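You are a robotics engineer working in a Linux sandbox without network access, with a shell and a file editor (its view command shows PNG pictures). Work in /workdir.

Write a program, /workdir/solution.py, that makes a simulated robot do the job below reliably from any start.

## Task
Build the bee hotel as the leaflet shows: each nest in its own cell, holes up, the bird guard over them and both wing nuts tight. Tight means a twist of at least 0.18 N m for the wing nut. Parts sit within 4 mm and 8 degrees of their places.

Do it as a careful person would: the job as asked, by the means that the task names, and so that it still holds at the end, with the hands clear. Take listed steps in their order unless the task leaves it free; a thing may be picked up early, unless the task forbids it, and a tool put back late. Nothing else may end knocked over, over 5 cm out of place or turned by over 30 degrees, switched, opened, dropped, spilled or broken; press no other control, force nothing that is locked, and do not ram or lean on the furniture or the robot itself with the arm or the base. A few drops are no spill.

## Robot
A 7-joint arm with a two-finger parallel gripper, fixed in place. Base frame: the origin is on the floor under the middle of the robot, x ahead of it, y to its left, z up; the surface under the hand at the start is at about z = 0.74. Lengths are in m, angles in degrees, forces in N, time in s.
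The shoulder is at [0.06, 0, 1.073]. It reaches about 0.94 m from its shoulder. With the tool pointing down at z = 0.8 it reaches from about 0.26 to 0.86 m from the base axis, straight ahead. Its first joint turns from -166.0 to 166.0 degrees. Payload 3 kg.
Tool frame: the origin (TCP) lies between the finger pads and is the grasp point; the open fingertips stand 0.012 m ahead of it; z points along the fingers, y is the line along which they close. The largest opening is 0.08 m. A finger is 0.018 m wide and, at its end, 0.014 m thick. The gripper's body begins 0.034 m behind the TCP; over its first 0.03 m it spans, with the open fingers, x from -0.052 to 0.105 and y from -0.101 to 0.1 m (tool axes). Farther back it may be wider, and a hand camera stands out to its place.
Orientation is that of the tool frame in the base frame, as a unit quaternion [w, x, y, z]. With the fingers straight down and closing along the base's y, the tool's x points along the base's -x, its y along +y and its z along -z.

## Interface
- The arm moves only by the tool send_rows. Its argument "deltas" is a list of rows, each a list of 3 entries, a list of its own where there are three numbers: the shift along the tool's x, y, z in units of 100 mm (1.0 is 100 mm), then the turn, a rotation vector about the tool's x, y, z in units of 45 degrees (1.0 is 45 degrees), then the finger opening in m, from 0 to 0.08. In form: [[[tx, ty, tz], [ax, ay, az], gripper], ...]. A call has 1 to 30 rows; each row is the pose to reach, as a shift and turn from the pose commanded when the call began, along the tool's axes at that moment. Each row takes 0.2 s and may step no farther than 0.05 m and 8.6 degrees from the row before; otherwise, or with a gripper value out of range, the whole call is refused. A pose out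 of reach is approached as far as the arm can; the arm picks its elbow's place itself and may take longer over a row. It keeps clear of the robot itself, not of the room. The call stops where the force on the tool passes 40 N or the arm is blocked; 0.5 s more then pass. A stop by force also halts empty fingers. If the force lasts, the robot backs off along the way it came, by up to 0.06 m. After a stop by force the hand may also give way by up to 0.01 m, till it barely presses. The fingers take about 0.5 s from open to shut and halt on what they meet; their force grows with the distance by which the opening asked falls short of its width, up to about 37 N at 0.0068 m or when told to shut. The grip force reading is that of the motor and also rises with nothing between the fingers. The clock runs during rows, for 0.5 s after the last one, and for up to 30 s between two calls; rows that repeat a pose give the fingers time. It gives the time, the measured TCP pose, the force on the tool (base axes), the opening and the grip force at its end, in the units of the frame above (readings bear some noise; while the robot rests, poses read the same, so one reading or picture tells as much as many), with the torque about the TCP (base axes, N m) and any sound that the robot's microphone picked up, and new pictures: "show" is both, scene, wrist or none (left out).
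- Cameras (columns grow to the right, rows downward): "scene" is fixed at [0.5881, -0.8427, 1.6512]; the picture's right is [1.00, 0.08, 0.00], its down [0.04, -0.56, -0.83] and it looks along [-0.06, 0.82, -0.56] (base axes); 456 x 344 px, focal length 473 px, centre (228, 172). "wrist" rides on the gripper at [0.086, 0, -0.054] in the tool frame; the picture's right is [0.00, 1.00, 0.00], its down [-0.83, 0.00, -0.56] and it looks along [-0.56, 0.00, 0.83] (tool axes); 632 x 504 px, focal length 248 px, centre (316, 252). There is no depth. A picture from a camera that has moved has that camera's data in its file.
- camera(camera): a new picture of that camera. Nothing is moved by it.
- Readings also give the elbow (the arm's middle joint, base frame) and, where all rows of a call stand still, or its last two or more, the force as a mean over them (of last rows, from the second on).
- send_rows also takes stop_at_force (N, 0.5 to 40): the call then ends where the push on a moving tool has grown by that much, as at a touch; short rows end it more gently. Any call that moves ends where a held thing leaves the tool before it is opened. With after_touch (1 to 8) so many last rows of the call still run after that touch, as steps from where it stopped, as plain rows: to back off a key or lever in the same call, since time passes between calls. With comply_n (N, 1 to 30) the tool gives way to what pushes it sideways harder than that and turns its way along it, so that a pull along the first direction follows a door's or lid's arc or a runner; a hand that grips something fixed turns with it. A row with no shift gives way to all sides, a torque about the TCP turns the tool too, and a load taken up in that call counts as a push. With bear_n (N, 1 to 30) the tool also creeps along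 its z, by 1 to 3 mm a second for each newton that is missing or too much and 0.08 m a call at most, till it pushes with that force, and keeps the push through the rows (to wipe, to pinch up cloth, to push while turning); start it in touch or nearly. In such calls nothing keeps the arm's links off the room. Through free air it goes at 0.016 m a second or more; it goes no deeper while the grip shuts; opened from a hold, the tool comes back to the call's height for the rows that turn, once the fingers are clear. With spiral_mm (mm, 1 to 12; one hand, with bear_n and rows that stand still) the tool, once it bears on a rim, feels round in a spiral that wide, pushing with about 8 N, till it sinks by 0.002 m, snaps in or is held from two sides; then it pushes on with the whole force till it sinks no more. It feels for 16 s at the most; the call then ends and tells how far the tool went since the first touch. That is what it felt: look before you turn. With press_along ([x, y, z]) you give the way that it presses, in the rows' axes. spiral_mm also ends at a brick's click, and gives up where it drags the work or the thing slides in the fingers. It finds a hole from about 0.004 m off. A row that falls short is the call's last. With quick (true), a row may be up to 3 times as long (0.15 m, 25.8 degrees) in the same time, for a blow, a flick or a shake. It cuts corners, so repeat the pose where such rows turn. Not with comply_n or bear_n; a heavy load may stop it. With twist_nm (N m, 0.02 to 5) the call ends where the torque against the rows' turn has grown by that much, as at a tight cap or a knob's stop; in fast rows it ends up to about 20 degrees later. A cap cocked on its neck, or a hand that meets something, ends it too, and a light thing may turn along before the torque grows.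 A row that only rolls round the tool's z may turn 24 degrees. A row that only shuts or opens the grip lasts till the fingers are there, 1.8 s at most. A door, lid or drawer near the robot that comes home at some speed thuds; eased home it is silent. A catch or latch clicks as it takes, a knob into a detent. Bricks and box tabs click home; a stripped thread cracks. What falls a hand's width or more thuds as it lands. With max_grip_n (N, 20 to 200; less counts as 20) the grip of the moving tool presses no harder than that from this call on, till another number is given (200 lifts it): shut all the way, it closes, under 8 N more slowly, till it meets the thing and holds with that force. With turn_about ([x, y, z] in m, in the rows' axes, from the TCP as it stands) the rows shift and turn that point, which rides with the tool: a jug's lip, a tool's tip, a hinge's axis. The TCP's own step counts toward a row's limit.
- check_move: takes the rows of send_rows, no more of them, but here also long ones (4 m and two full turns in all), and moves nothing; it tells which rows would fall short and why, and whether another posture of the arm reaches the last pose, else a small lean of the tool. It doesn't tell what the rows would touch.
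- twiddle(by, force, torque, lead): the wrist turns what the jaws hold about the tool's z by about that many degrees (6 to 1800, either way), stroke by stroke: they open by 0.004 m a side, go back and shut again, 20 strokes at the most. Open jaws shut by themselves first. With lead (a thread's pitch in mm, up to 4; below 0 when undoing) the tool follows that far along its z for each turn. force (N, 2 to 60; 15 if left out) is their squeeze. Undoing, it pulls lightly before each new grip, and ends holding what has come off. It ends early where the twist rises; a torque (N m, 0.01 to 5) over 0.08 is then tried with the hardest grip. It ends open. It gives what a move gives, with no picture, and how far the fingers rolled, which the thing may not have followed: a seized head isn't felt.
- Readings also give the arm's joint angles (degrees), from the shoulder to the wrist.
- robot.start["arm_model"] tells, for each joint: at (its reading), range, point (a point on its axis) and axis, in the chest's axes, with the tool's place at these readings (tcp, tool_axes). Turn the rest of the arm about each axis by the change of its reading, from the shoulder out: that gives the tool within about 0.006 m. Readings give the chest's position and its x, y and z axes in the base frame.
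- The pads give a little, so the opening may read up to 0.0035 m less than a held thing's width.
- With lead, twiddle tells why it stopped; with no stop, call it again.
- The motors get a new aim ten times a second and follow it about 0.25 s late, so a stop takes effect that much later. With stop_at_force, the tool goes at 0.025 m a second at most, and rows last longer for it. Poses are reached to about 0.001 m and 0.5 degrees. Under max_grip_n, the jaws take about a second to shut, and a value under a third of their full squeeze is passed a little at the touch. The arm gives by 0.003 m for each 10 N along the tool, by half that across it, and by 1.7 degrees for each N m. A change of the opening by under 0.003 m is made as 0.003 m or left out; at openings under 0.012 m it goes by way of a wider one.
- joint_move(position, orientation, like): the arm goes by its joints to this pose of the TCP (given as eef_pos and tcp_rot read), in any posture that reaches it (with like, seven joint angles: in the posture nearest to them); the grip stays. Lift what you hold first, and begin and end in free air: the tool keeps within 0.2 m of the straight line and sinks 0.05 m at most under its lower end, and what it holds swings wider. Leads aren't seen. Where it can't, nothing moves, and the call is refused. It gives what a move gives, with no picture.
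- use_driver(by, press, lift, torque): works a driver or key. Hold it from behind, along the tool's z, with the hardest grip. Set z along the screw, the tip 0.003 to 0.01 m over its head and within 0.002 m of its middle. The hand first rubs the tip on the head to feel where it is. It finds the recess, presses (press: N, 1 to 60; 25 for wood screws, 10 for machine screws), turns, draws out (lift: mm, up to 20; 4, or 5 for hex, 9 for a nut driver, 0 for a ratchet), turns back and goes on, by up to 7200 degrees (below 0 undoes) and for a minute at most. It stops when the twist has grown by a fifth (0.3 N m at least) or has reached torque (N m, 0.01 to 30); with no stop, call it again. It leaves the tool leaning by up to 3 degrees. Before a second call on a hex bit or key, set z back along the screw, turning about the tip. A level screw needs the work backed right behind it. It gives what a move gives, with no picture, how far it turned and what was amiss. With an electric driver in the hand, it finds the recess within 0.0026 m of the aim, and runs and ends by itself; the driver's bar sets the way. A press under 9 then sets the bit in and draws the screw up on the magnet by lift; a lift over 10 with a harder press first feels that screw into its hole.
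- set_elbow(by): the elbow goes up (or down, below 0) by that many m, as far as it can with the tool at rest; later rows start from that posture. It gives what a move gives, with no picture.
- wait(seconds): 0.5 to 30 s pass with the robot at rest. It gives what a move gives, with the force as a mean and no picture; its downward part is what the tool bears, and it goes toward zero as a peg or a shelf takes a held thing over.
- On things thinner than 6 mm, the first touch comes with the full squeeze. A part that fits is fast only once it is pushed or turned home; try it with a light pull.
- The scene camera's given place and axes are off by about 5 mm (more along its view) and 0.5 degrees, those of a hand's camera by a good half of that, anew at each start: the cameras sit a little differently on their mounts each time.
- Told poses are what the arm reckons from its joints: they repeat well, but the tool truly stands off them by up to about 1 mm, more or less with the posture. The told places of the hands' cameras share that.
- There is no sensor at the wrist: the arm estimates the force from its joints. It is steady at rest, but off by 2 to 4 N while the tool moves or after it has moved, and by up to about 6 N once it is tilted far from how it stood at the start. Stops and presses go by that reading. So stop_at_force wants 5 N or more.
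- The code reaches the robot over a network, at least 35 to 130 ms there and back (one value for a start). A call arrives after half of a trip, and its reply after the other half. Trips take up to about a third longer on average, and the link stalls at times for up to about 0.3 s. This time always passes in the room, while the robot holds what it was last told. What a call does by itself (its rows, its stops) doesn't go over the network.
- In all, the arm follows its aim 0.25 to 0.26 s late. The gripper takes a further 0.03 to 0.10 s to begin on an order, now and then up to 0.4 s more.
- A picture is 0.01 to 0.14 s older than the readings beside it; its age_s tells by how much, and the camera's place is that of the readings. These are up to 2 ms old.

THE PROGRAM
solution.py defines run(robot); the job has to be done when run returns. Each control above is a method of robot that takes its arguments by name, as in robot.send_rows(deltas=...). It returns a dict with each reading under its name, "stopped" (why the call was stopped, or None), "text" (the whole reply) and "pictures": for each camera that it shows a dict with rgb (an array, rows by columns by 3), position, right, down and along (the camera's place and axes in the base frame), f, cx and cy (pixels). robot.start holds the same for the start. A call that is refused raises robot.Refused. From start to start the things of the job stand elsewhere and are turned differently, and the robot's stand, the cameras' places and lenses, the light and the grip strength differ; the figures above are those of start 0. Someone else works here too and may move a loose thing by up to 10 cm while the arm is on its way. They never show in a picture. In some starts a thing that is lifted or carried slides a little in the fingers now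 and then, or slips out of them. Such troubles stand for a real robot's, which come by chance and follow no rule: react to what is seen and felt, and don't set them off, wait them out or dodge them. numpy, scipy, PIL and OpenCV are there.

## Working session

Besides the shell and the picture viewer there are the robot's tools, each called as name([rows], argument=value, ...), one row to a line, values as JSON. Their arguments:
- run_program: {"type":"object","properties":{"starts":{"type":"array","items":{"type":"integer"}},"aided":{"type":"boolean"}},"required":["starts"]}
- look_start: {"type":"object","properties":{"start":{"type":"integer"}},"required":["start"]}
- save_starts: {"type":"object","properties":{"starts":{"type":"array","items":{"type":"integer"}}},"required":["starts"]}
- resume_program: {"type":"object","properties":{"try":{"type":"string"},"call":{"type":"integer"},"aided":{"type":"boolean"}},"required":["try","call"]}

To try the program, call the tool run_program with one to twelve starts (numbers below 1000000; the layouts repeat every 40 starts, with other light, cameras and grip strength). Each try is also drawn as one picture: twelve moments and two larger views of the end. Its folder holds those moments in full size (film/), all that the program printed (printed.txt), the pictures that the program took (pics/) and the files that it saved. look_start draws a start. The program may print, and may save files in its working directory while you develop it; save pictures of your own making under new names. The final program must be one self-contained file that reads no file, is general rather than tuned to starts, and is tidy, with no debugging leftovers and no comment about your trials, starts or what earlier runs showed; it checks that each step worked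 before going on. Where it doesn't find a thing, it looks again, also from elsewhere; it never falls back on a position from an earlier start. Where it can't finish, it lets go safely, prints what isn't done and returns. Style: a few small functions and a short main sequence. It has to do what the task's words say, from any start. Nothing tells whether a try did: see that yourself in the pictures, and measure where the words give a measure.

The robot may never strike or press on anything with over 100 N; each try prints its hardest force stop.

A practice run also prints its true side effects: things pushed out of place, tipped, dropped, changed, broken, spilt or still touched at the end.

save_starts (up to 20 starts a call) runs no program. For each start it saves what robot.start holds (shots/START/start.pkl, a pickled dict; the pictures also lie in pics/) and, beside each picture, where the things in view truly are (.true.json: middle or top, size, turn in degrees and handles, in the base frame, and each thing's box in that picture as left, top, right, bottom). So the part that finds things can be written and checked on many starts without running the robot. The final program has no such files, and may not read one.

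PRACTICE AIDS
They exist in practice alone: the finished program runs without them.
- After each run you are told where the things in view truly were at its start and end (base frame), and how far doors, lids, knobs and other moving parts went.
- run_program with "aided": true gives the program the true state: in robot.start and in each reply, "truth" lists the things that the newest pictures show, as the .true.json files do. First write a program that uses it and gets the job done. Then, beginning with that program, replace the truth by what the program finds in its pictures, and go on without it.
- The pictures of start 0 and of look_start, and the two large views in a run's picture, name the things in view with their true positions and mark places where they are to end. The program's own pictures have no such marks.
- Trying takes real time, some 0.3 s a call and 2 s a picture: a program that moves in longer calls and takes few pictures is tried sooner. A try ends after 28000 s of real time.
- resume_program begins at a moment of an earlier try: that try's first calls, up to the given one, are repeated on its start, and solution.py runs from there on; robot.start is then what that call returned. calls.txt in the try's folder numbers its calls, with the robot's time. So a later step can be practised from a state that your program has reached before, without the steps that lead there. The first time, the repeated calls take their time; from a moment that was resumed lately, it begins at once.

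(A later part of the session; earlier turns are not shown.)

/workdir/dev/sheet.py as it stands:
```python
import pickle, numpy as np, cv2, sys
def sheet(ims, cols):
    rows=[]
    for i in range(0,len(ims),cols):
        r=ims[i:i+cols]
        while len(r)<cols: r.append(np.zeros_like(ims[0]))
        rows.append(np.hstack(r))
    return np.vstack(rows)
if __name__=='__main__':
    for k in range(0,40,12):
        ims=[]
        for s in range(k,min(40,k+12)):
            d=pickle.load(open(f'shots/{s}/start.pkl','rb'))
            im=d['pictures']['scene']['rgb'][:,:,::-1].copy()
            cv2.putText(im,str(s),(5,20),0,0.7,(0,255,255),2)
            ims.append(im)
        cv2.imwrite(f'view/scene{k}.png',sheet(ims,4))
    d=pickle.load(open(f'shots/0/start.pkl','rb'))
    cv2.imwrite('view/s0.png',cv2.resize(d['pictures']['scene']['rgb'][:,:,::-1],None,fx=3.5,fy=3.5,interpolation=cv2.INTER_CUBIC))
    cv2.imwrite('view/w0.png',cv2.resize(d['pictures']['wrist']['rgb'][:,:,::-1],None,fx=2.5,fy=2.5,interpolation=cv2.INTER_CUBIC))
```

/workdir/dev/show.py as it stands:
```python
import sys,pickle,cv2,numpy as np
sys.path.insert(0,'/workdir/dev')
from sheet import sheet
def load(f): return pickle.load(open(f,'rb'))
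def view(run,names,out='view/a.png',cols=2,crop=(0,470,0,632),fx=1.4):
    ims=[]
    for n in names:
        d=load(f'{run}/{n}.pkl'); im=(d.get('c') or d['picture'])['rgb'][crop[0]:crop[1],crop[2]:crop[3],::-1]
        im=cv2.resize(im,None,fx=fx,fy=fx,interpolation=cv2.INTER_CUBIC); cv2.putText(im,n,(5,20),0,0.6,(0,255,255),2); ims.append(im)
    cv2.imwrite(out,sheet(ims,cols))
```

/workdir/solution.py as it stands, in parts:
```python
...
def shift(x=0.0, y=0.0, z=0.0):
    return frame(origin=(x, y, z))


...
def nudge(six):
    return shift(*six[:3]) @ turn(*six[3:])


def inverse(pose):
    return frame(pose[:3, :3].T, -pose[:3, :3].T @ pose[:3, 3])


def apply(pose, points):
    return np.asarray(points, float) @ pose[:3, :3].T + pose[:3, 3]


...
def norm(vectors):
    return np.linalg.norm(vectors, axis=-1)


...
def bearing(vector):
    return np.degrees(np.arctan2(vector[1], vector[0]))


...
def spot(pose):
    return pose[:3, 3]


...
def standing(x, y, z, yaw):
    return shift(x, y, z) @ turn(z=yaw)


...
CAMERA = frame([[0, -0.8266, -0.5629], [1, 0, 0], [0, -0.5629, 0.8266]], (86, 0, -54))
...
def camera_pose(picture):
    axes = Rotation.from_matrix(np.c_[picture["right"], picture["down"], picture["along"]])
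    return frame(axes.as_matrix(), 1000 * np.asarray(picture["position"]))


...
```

View /workdir/view/a.png

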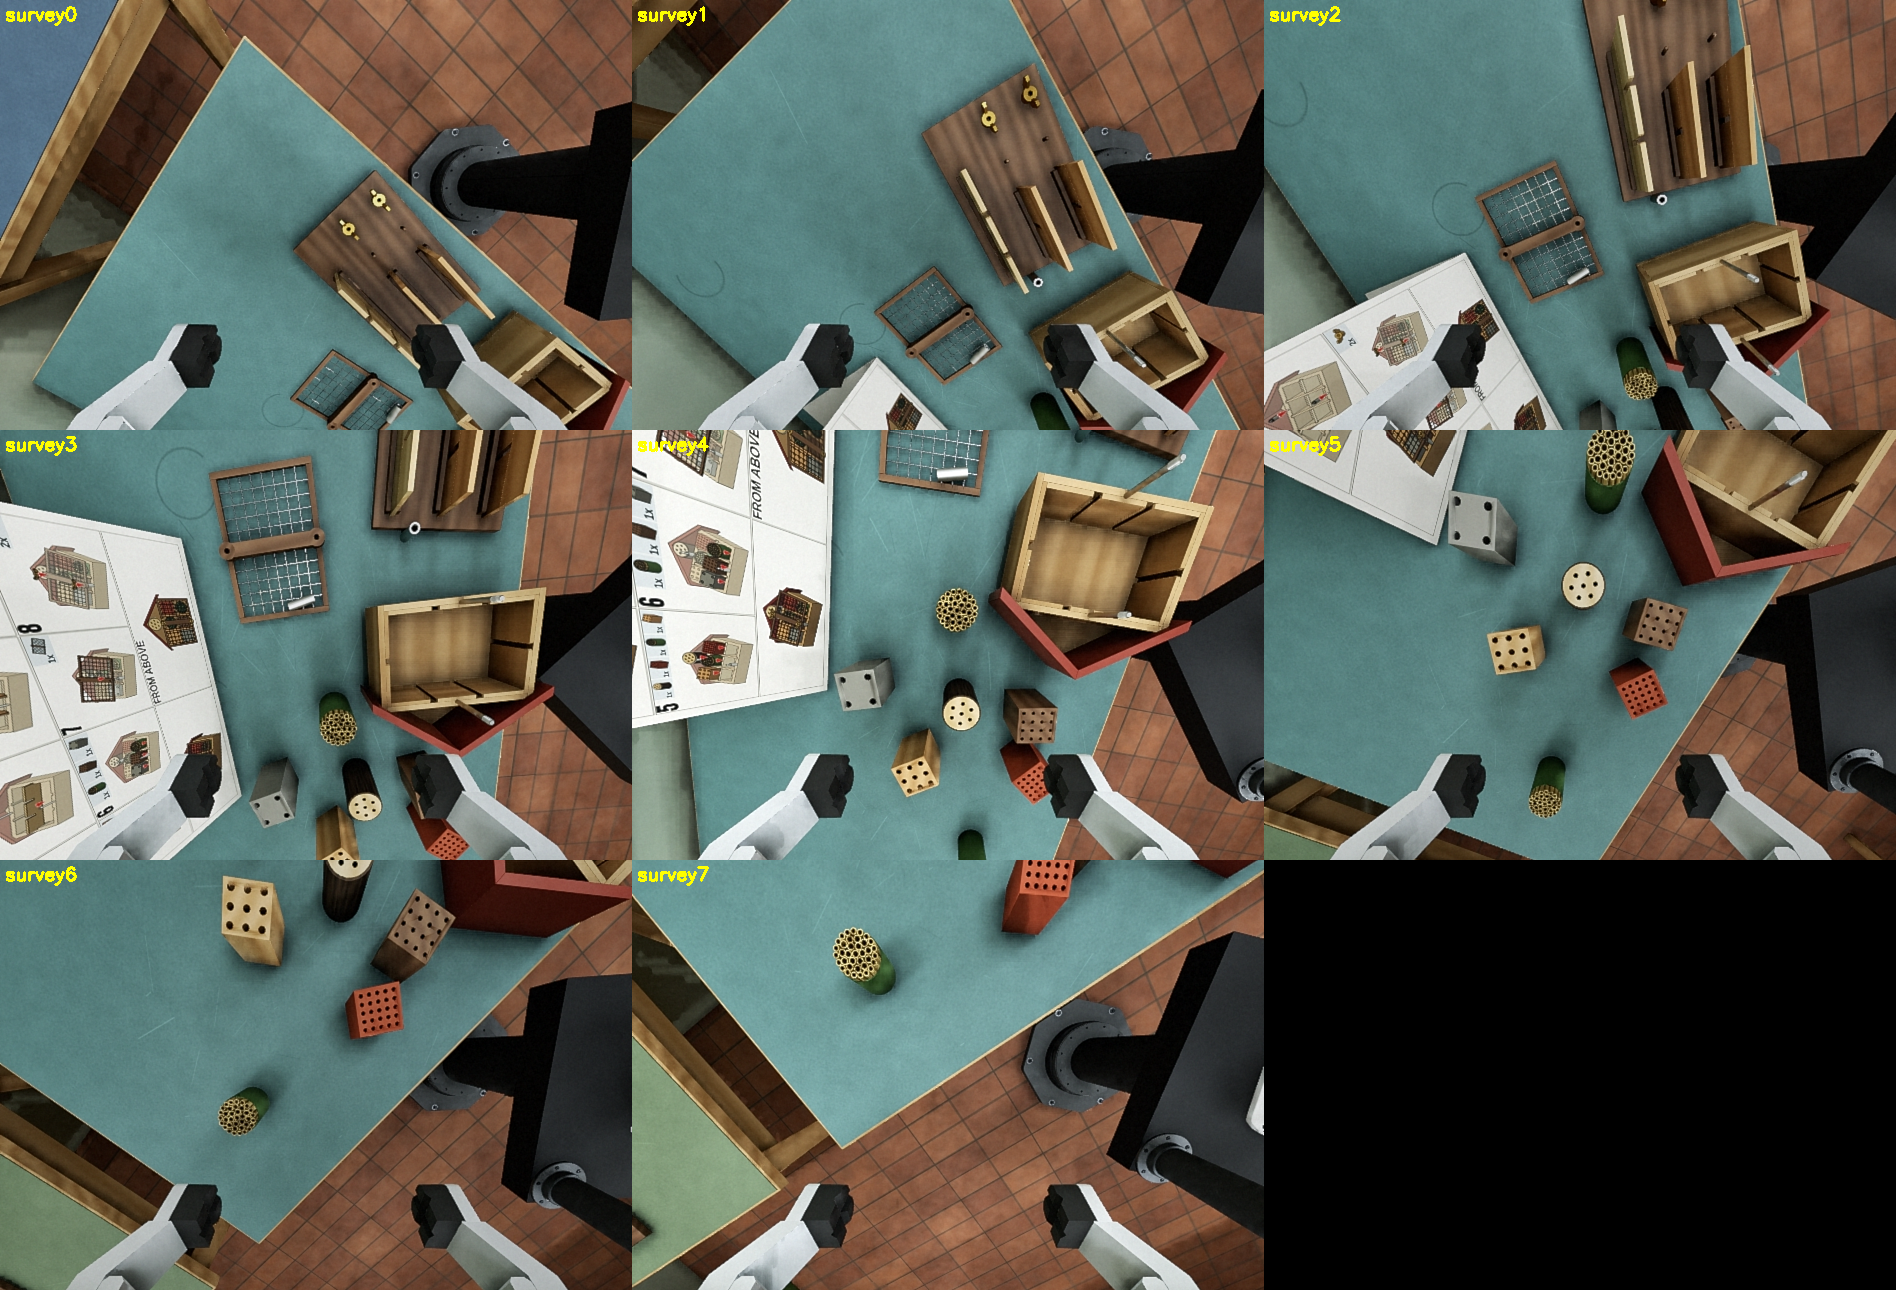

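View /workdir/view/b.png

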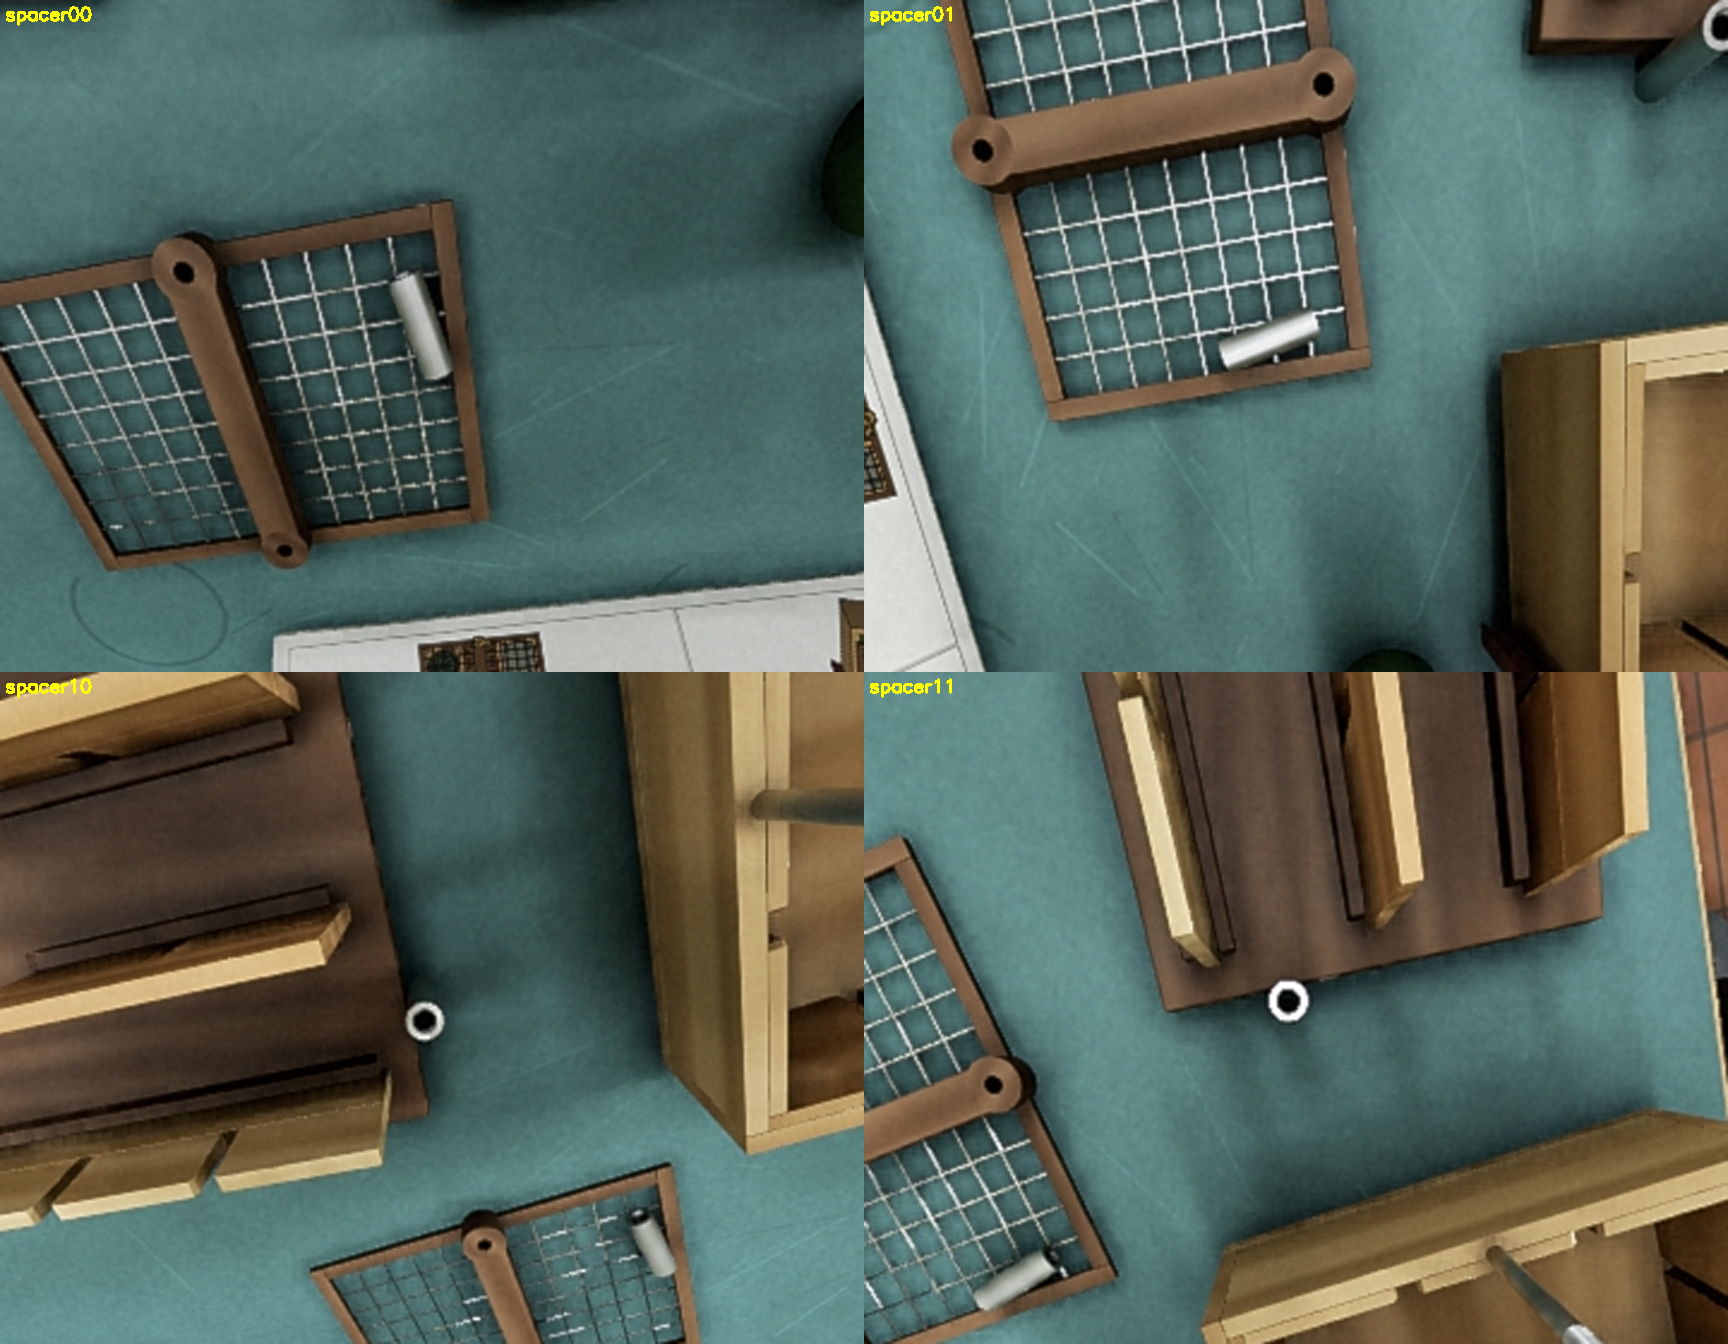

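```bash
cd /workdir; ls runs/008_start52 runs/008_start52/pics | head -50; cat runs/008_start52/pics/003_wrist.json; echo; head -5 runs/008_start52/calls.txt; cat > /tmp/t.py <<'EOF'
import sys; sys.path.insert(0,'/workdir'); sys.path.insert(0,'/workdir/dev')
from solution import *; from show import *
import glob
ims=[]
for run in ['008_start52','008_start41','008_start44']:
    D=[load(f) for f in sorted(glob.glob(f'runs/{run}/s[up]*.pkl'))]
    T={}
    for d in D:
        for t in d['truth']: T[t['name'],tuple(t['centre'])]=t
    for (n,c),t in sorted(T.items()):
        if t['size'][2]!=0.09: continue
        P=standing(c[0]*1000,c[1]*1000,830,t['yaw']); best=None
        for d in D:
            cam=inverse(d['hand']@CAMERA); q=apply(cam,spot(P)); uv=q[:2]/q[2]*247.7+[316,252]
            if 30<uv[1]<290 and 30<uv[0]<600 and (best is None or norm(q)<best[0]): best=(norm(q),d,cam)
        _,d,cam=best; g=(np.mgrid[:256,:256][::-1].transpose(1,2,0)-127.5)/4
        q=apply(cam@P,np.dstack([g,g[...,0]*0])); uv=(q[...,:2]/q[...,2:]*247.7+[315.5,251.5]).astype(np.float32)
        im=cv2.remap(d['picture']['rgb'][...,::-1].copy(),uv,None,cv2.INTER_CUBIC)
        for k in range(28,229,20): im[:8,k]=255; im[k,:8]=255
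        ims.append(im)
cv2.imwrite('view/a.png',sheet(ims,7))
EOF
python /tmp/t.py
```

```text
runs/008_start52:
calls.txt
film
film.png
pics
printed.txt
solution.py
spacer00.pkl
spacer01.pkl
spacer10.pkl
spacer11.pkl
start.pkl
survey0.pkl
survey1.pkl
survey2.pkl
survey3.pkl
survey4.pkl
survey5.pkl
survey6.pkl
survey7.pkl

runs/008_start52/pics:
000_scene.json
000_scene.png
000_wrist.json
000_wrist.png
003_wrist.json
003_wrist.png
006_wrist.json
006_wrist.png
008_wrist.json
008_wrist.png
010_wrist.json
010_wrist.png
013_wrist.json
013_wrist.png
015_wrist.json
015_wrist.png
017_wrist.json
017_wrist.png
020_wrist.json
020_wrist.png
024_wrist.json
024_wrist.png
027_wrist.json
027_wrist.png
031_wrist.json
031_wrist.png
034_wrist.json
034_wrist.png
{"position": [0.6273, -0.0609, 1.1242], "right": [-0.9945, 0.1052, 0.0055], "down": [0.1031, 0.9606, 0.258], "along": [0.0219, 0.2572, -0.9662], "f": 247.7, "cx": 316.0, "cy": 252.0, "age_s": 0.046}
1 1.2 s send_rows
2 4.9 s send_rows
3 5.0 s camera
4 6.7 s send_rows
5 6.8 s camera
```

View /workdir/view/a.png

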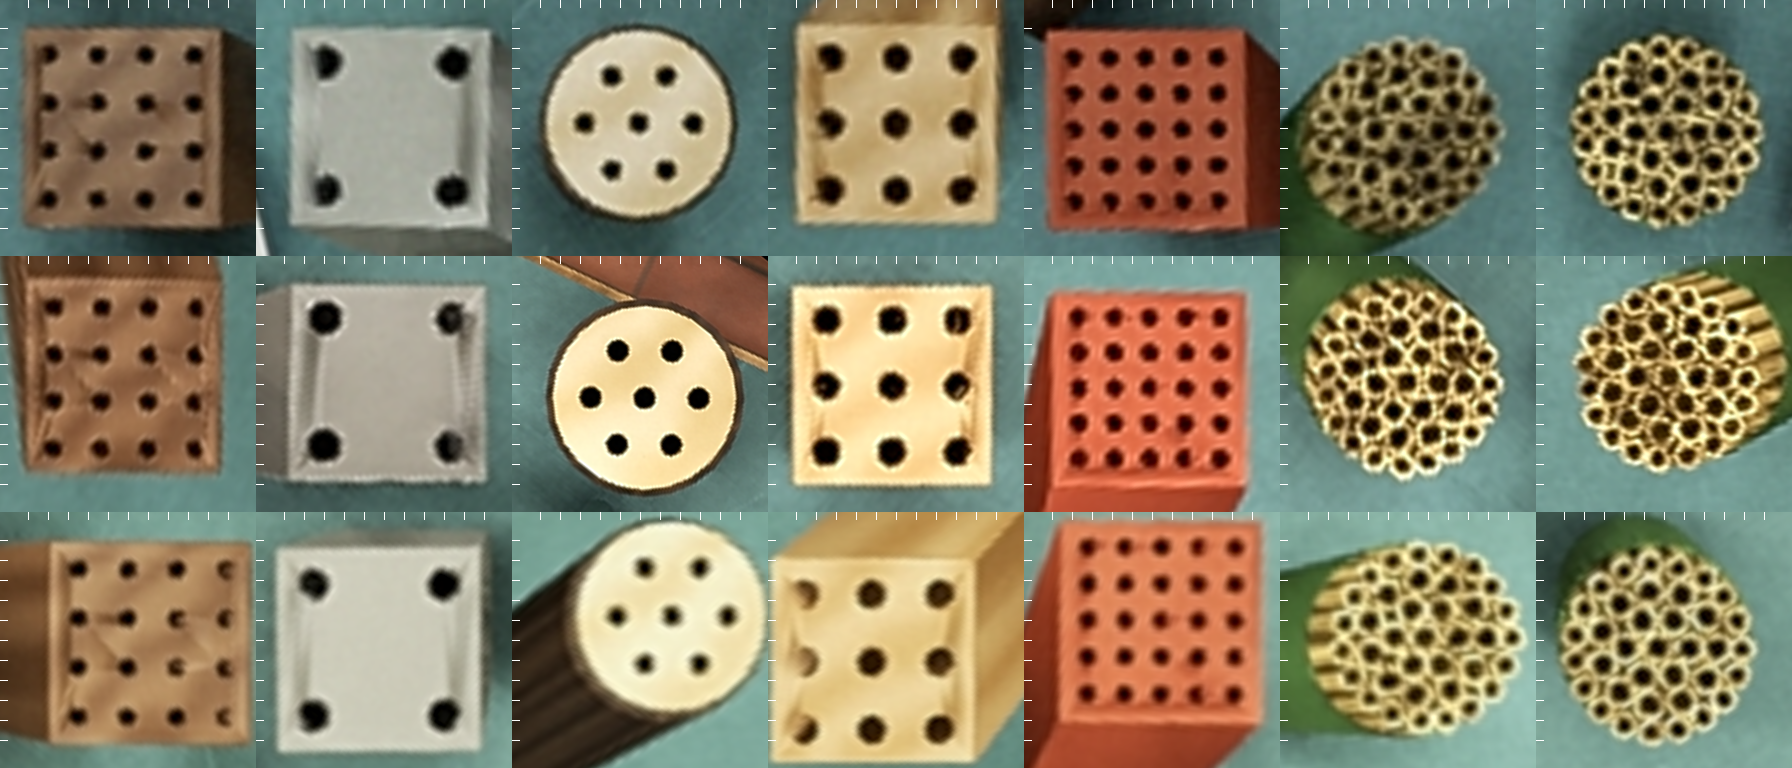

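```bash
cd /workdir; cat > /tmp/t.py <<'EOF'
import sys; sys.path.insert(0,'/workdir'); sys.path.insert(0,'/workdir/dev')
from show import *
view('runs/005_start0',['reed','log','nest0','nest1','nut0','nut2'],cols=3,fx=2,crop=(20,330,160,470))
EOF
python /tmp/t.py; python -c "
import sys; sys.path.insert(0,'dev')
from show import *
view('runs/005_start0',['case0','case3','rack0','rack2'],out='view/b.png',cols=2,fx=2,crop=(0,340,90,550))"
```

```text
(no output)
```

View /workdir/view/a.png

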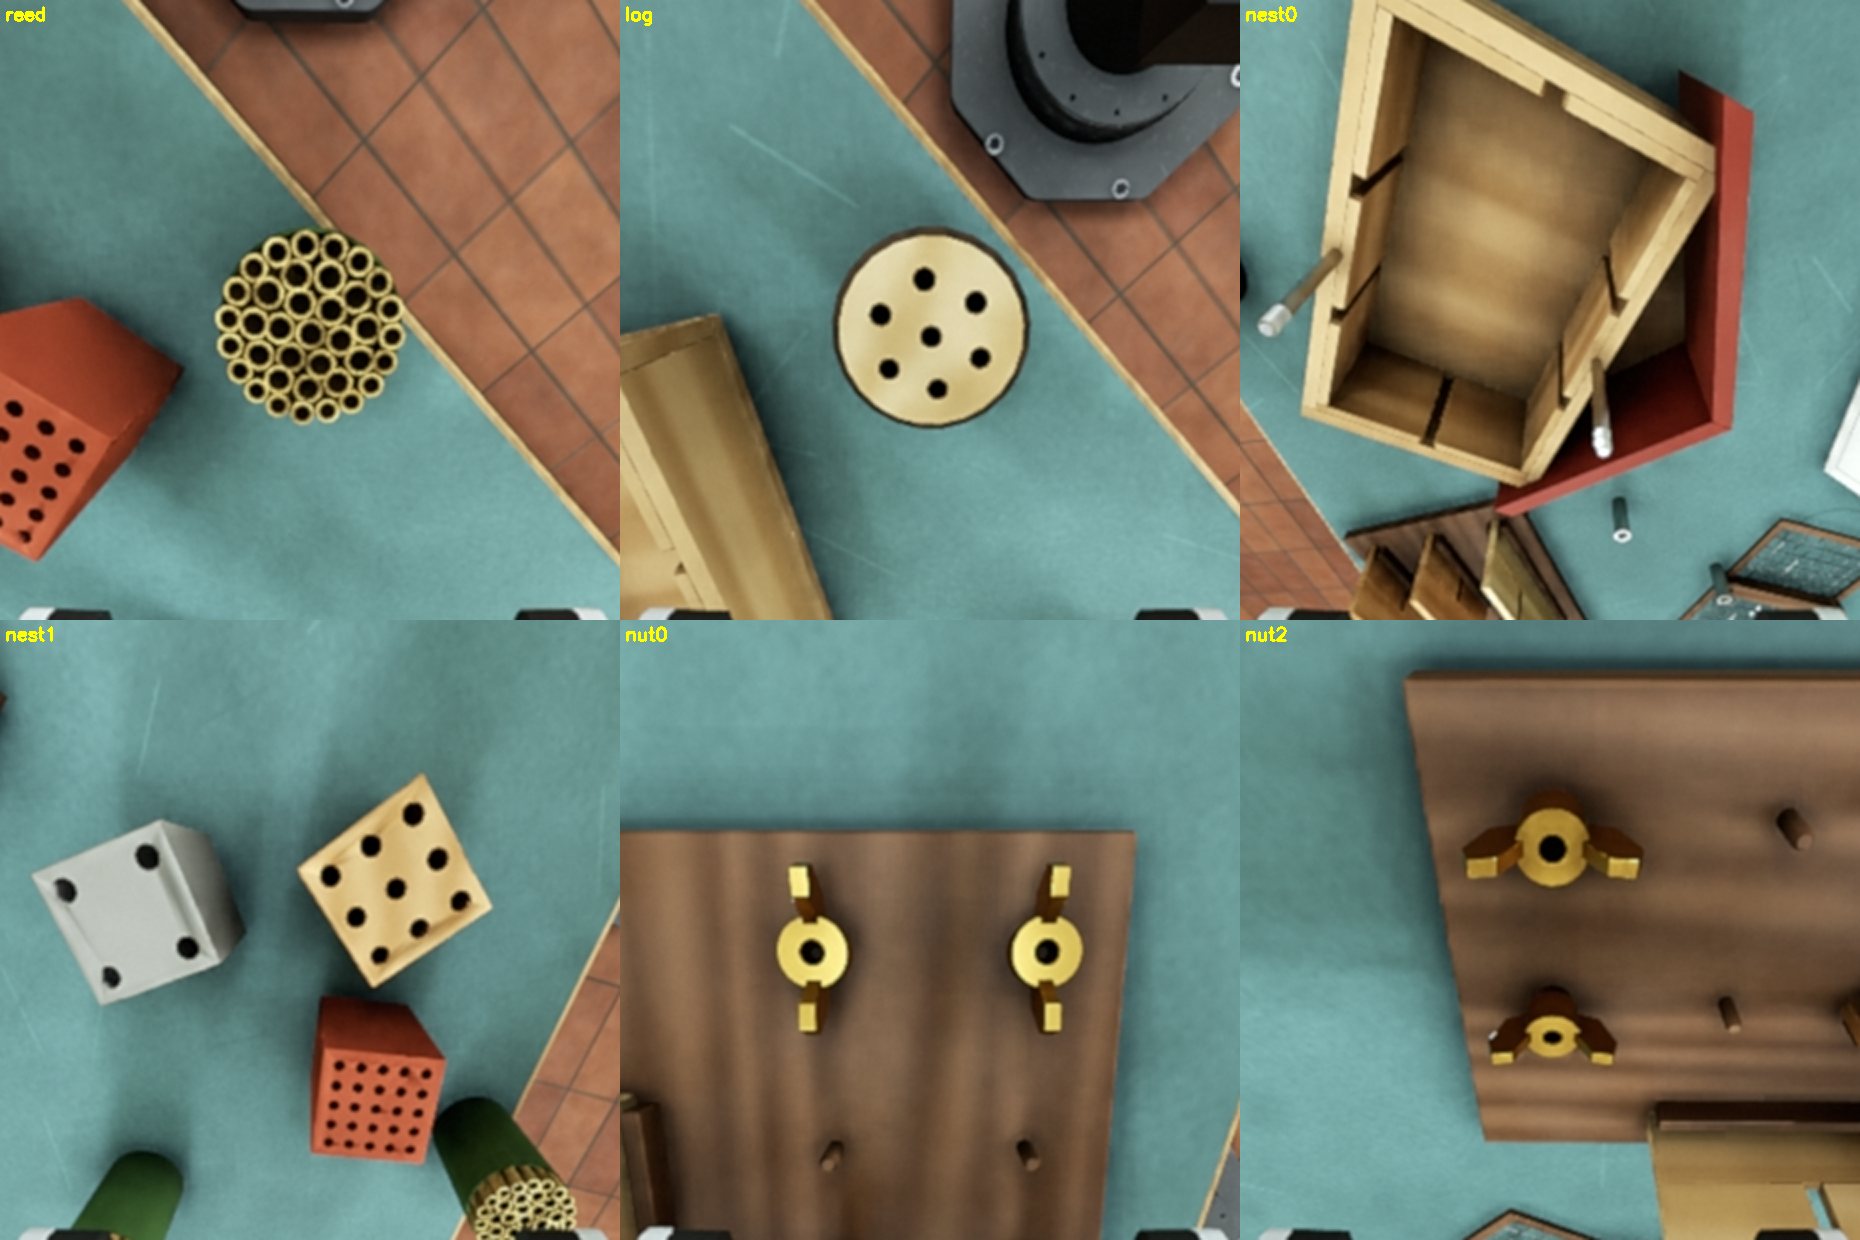

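View /workdir/view/b.png

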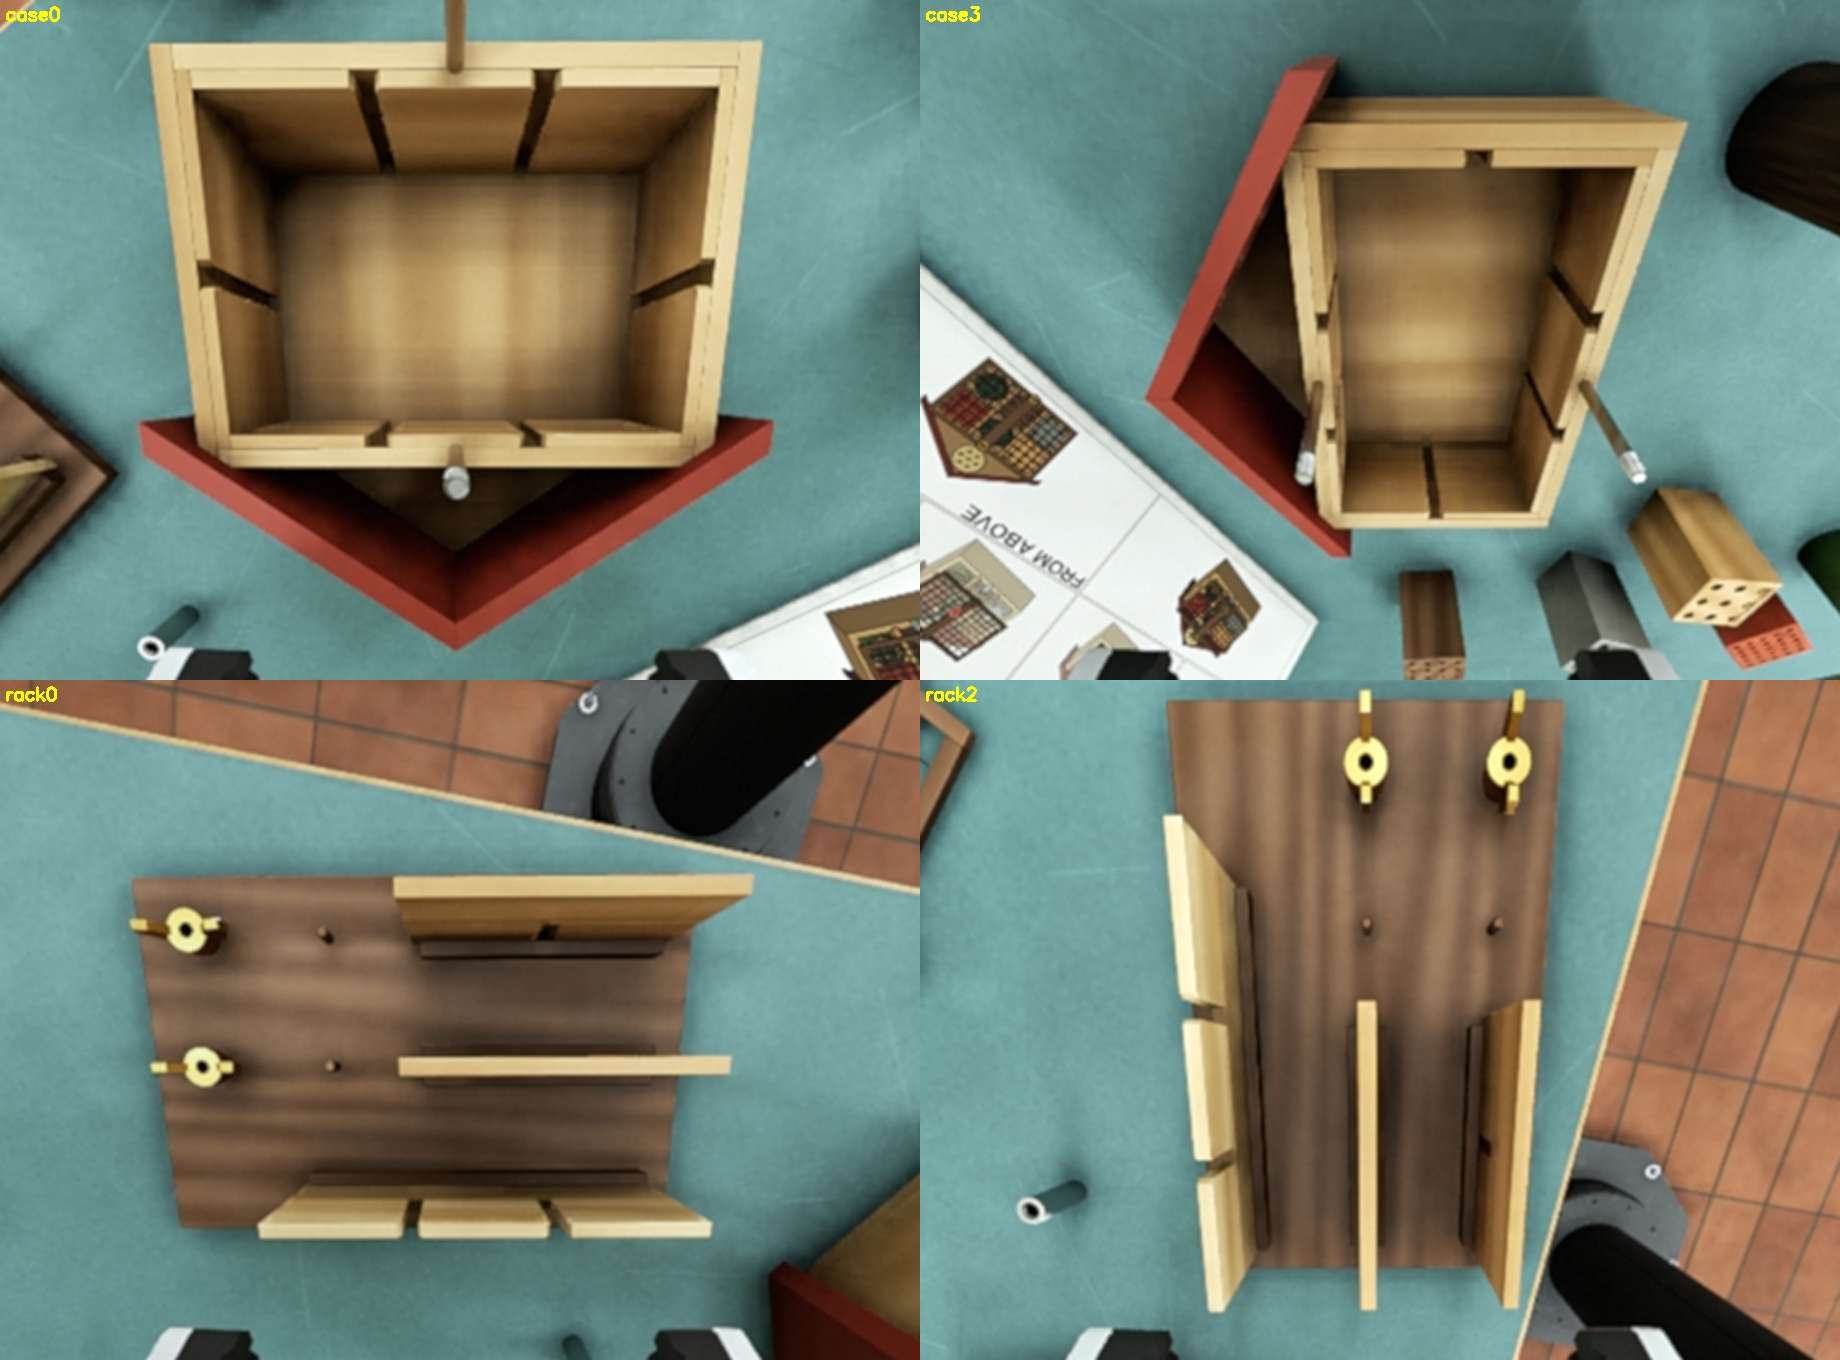

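```bash
cd /workdir; cat > /tmp/t.py <<'EOF'
import sys; sys.path.insert(0,'/workdir'); sys.path.insert(0,'/workdir/dev')
from solution import *; from show import *
from scipy import ndimage as ndi
d=load('runs/005_start0/reed.pkl'); t=[t for t in d['truth'] if t['name']=='reed bundle']; print(t)
cam=inverse(shift(-.4,.8,1.15)@camera_pose(d['c'])@nudge([-0.2,1.2,2.5,0.29,0,0.19]))
t=min(t,key=lambda t:norm(apply(cam,1000*np.array(t['centre']))));c=t['centre']
P=standing(c[0]*1000,c[1]*1000,829,t['yaw']);g=(np.mgrid[:512,:512][::-1].transpose(1,2,0)-255.5)/8
q=apply(cam@P,np.dstack([g,g[...,0]*0])); uv=(q[...,:2]/q[...,2:]*247.7+[315.5,251.5]).astype(np.float32)
im=cv2.remap(d['c']['rgb'][...,::-1].copy(),uv,None,cv2.INTER_CUBIC); cv2.imwrite('view/a.png',im)
m=ndi.binary_opening(im.max(2)<45,iterations=4); L,n=ndi.label(m); C=np.array([g[L==k].mean(0) for k in range(1,n+1)]); A=np.array([(L==k).sum()/64 for k in range(1,n+1)])
k=norm(C)<24; C=C[k];A=A[k]; print(len(C),C.mean(0)); C-=C.mean(0)
for c,a in sorted(zip(C,A),key=lambda x:(round(norm(x[0])/7),bearing(x[0]))): print(round(norm(c),1),round(bearing(c)),round(np.sqrt(a/np.pi),1),end=' | ')
EOF
python /tmp/t.py
```

```text
[{'name': 'reed bundle', 'centre': [-0.007, 0.553, 0.785], 'size': [0.05, 0.05, 0.09], 'yaw': -10.0, 'tilt': 0, 'foot_top_z': [0.74, 0.83]}, {'name': 'reed bundle', 'centre': [0.064, 0.754, 0.785], 'size': [0.05, 0.05, 0.09], 'yaw': -168.0, 'tilt': 0, 'foot_top_z': [0.74, 0.83]}]
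49 [ 0.12444244 -1.33514601]
0.9 99 2.2 | 9.9 -154 0.6 | 6.9 -126 2.2 | 8.6 -90 0.5 | 6.9 -57 2.2 | 7.8 7 2.2 | 8.5 63 2.2 | 8.9 116 2.2 | 7.9 172 2.1 | 14.0 -168 2.2 | 13.5 -134 2.2 | 13.2 -100 2.2 | 16.0 -84 0.9 | 13.3 -65 2.2 | 15.7 -48 0.6 | 13.6 -30 2.2 | 16.0 -14 0.5 | 14.3 4 2.2 | 14.6 35 2.1 | 17.3 51 0.5 | 15.1 67 2.1 | 10.5 88 0.5 | 14.9 97 2.1 | 15.1 128 2.1 | 10.8 144 0.7 | 14.7 159 2.2 | 17.0 176 0.8 | 20.5 -174 1.5 | 20.1 -155 1.6 | 19.8 -135 1.6 | 19.6 -116 1.6 | 21.9 -105 0.5 | 19.4 -96 1.7 | 21.6 -86 0.5 | 19.5 -76 1.7 | 19.6 -56 1.7 | 19.8 -37 1.6 | 20.1 -17 1.6 | 20.5 3 1.5 | 20.8 21 1.5 | 21.0 39 1.5 | 21.1 58 1.5 | 21.4 76 1.5 | 18.2 84 0.5 | 21.9 94 1.5 | 21.5 112 1.4 | 21.3 130 1.5 | 21.1 148 1.5 | 20.5 167 1.6 | 
```

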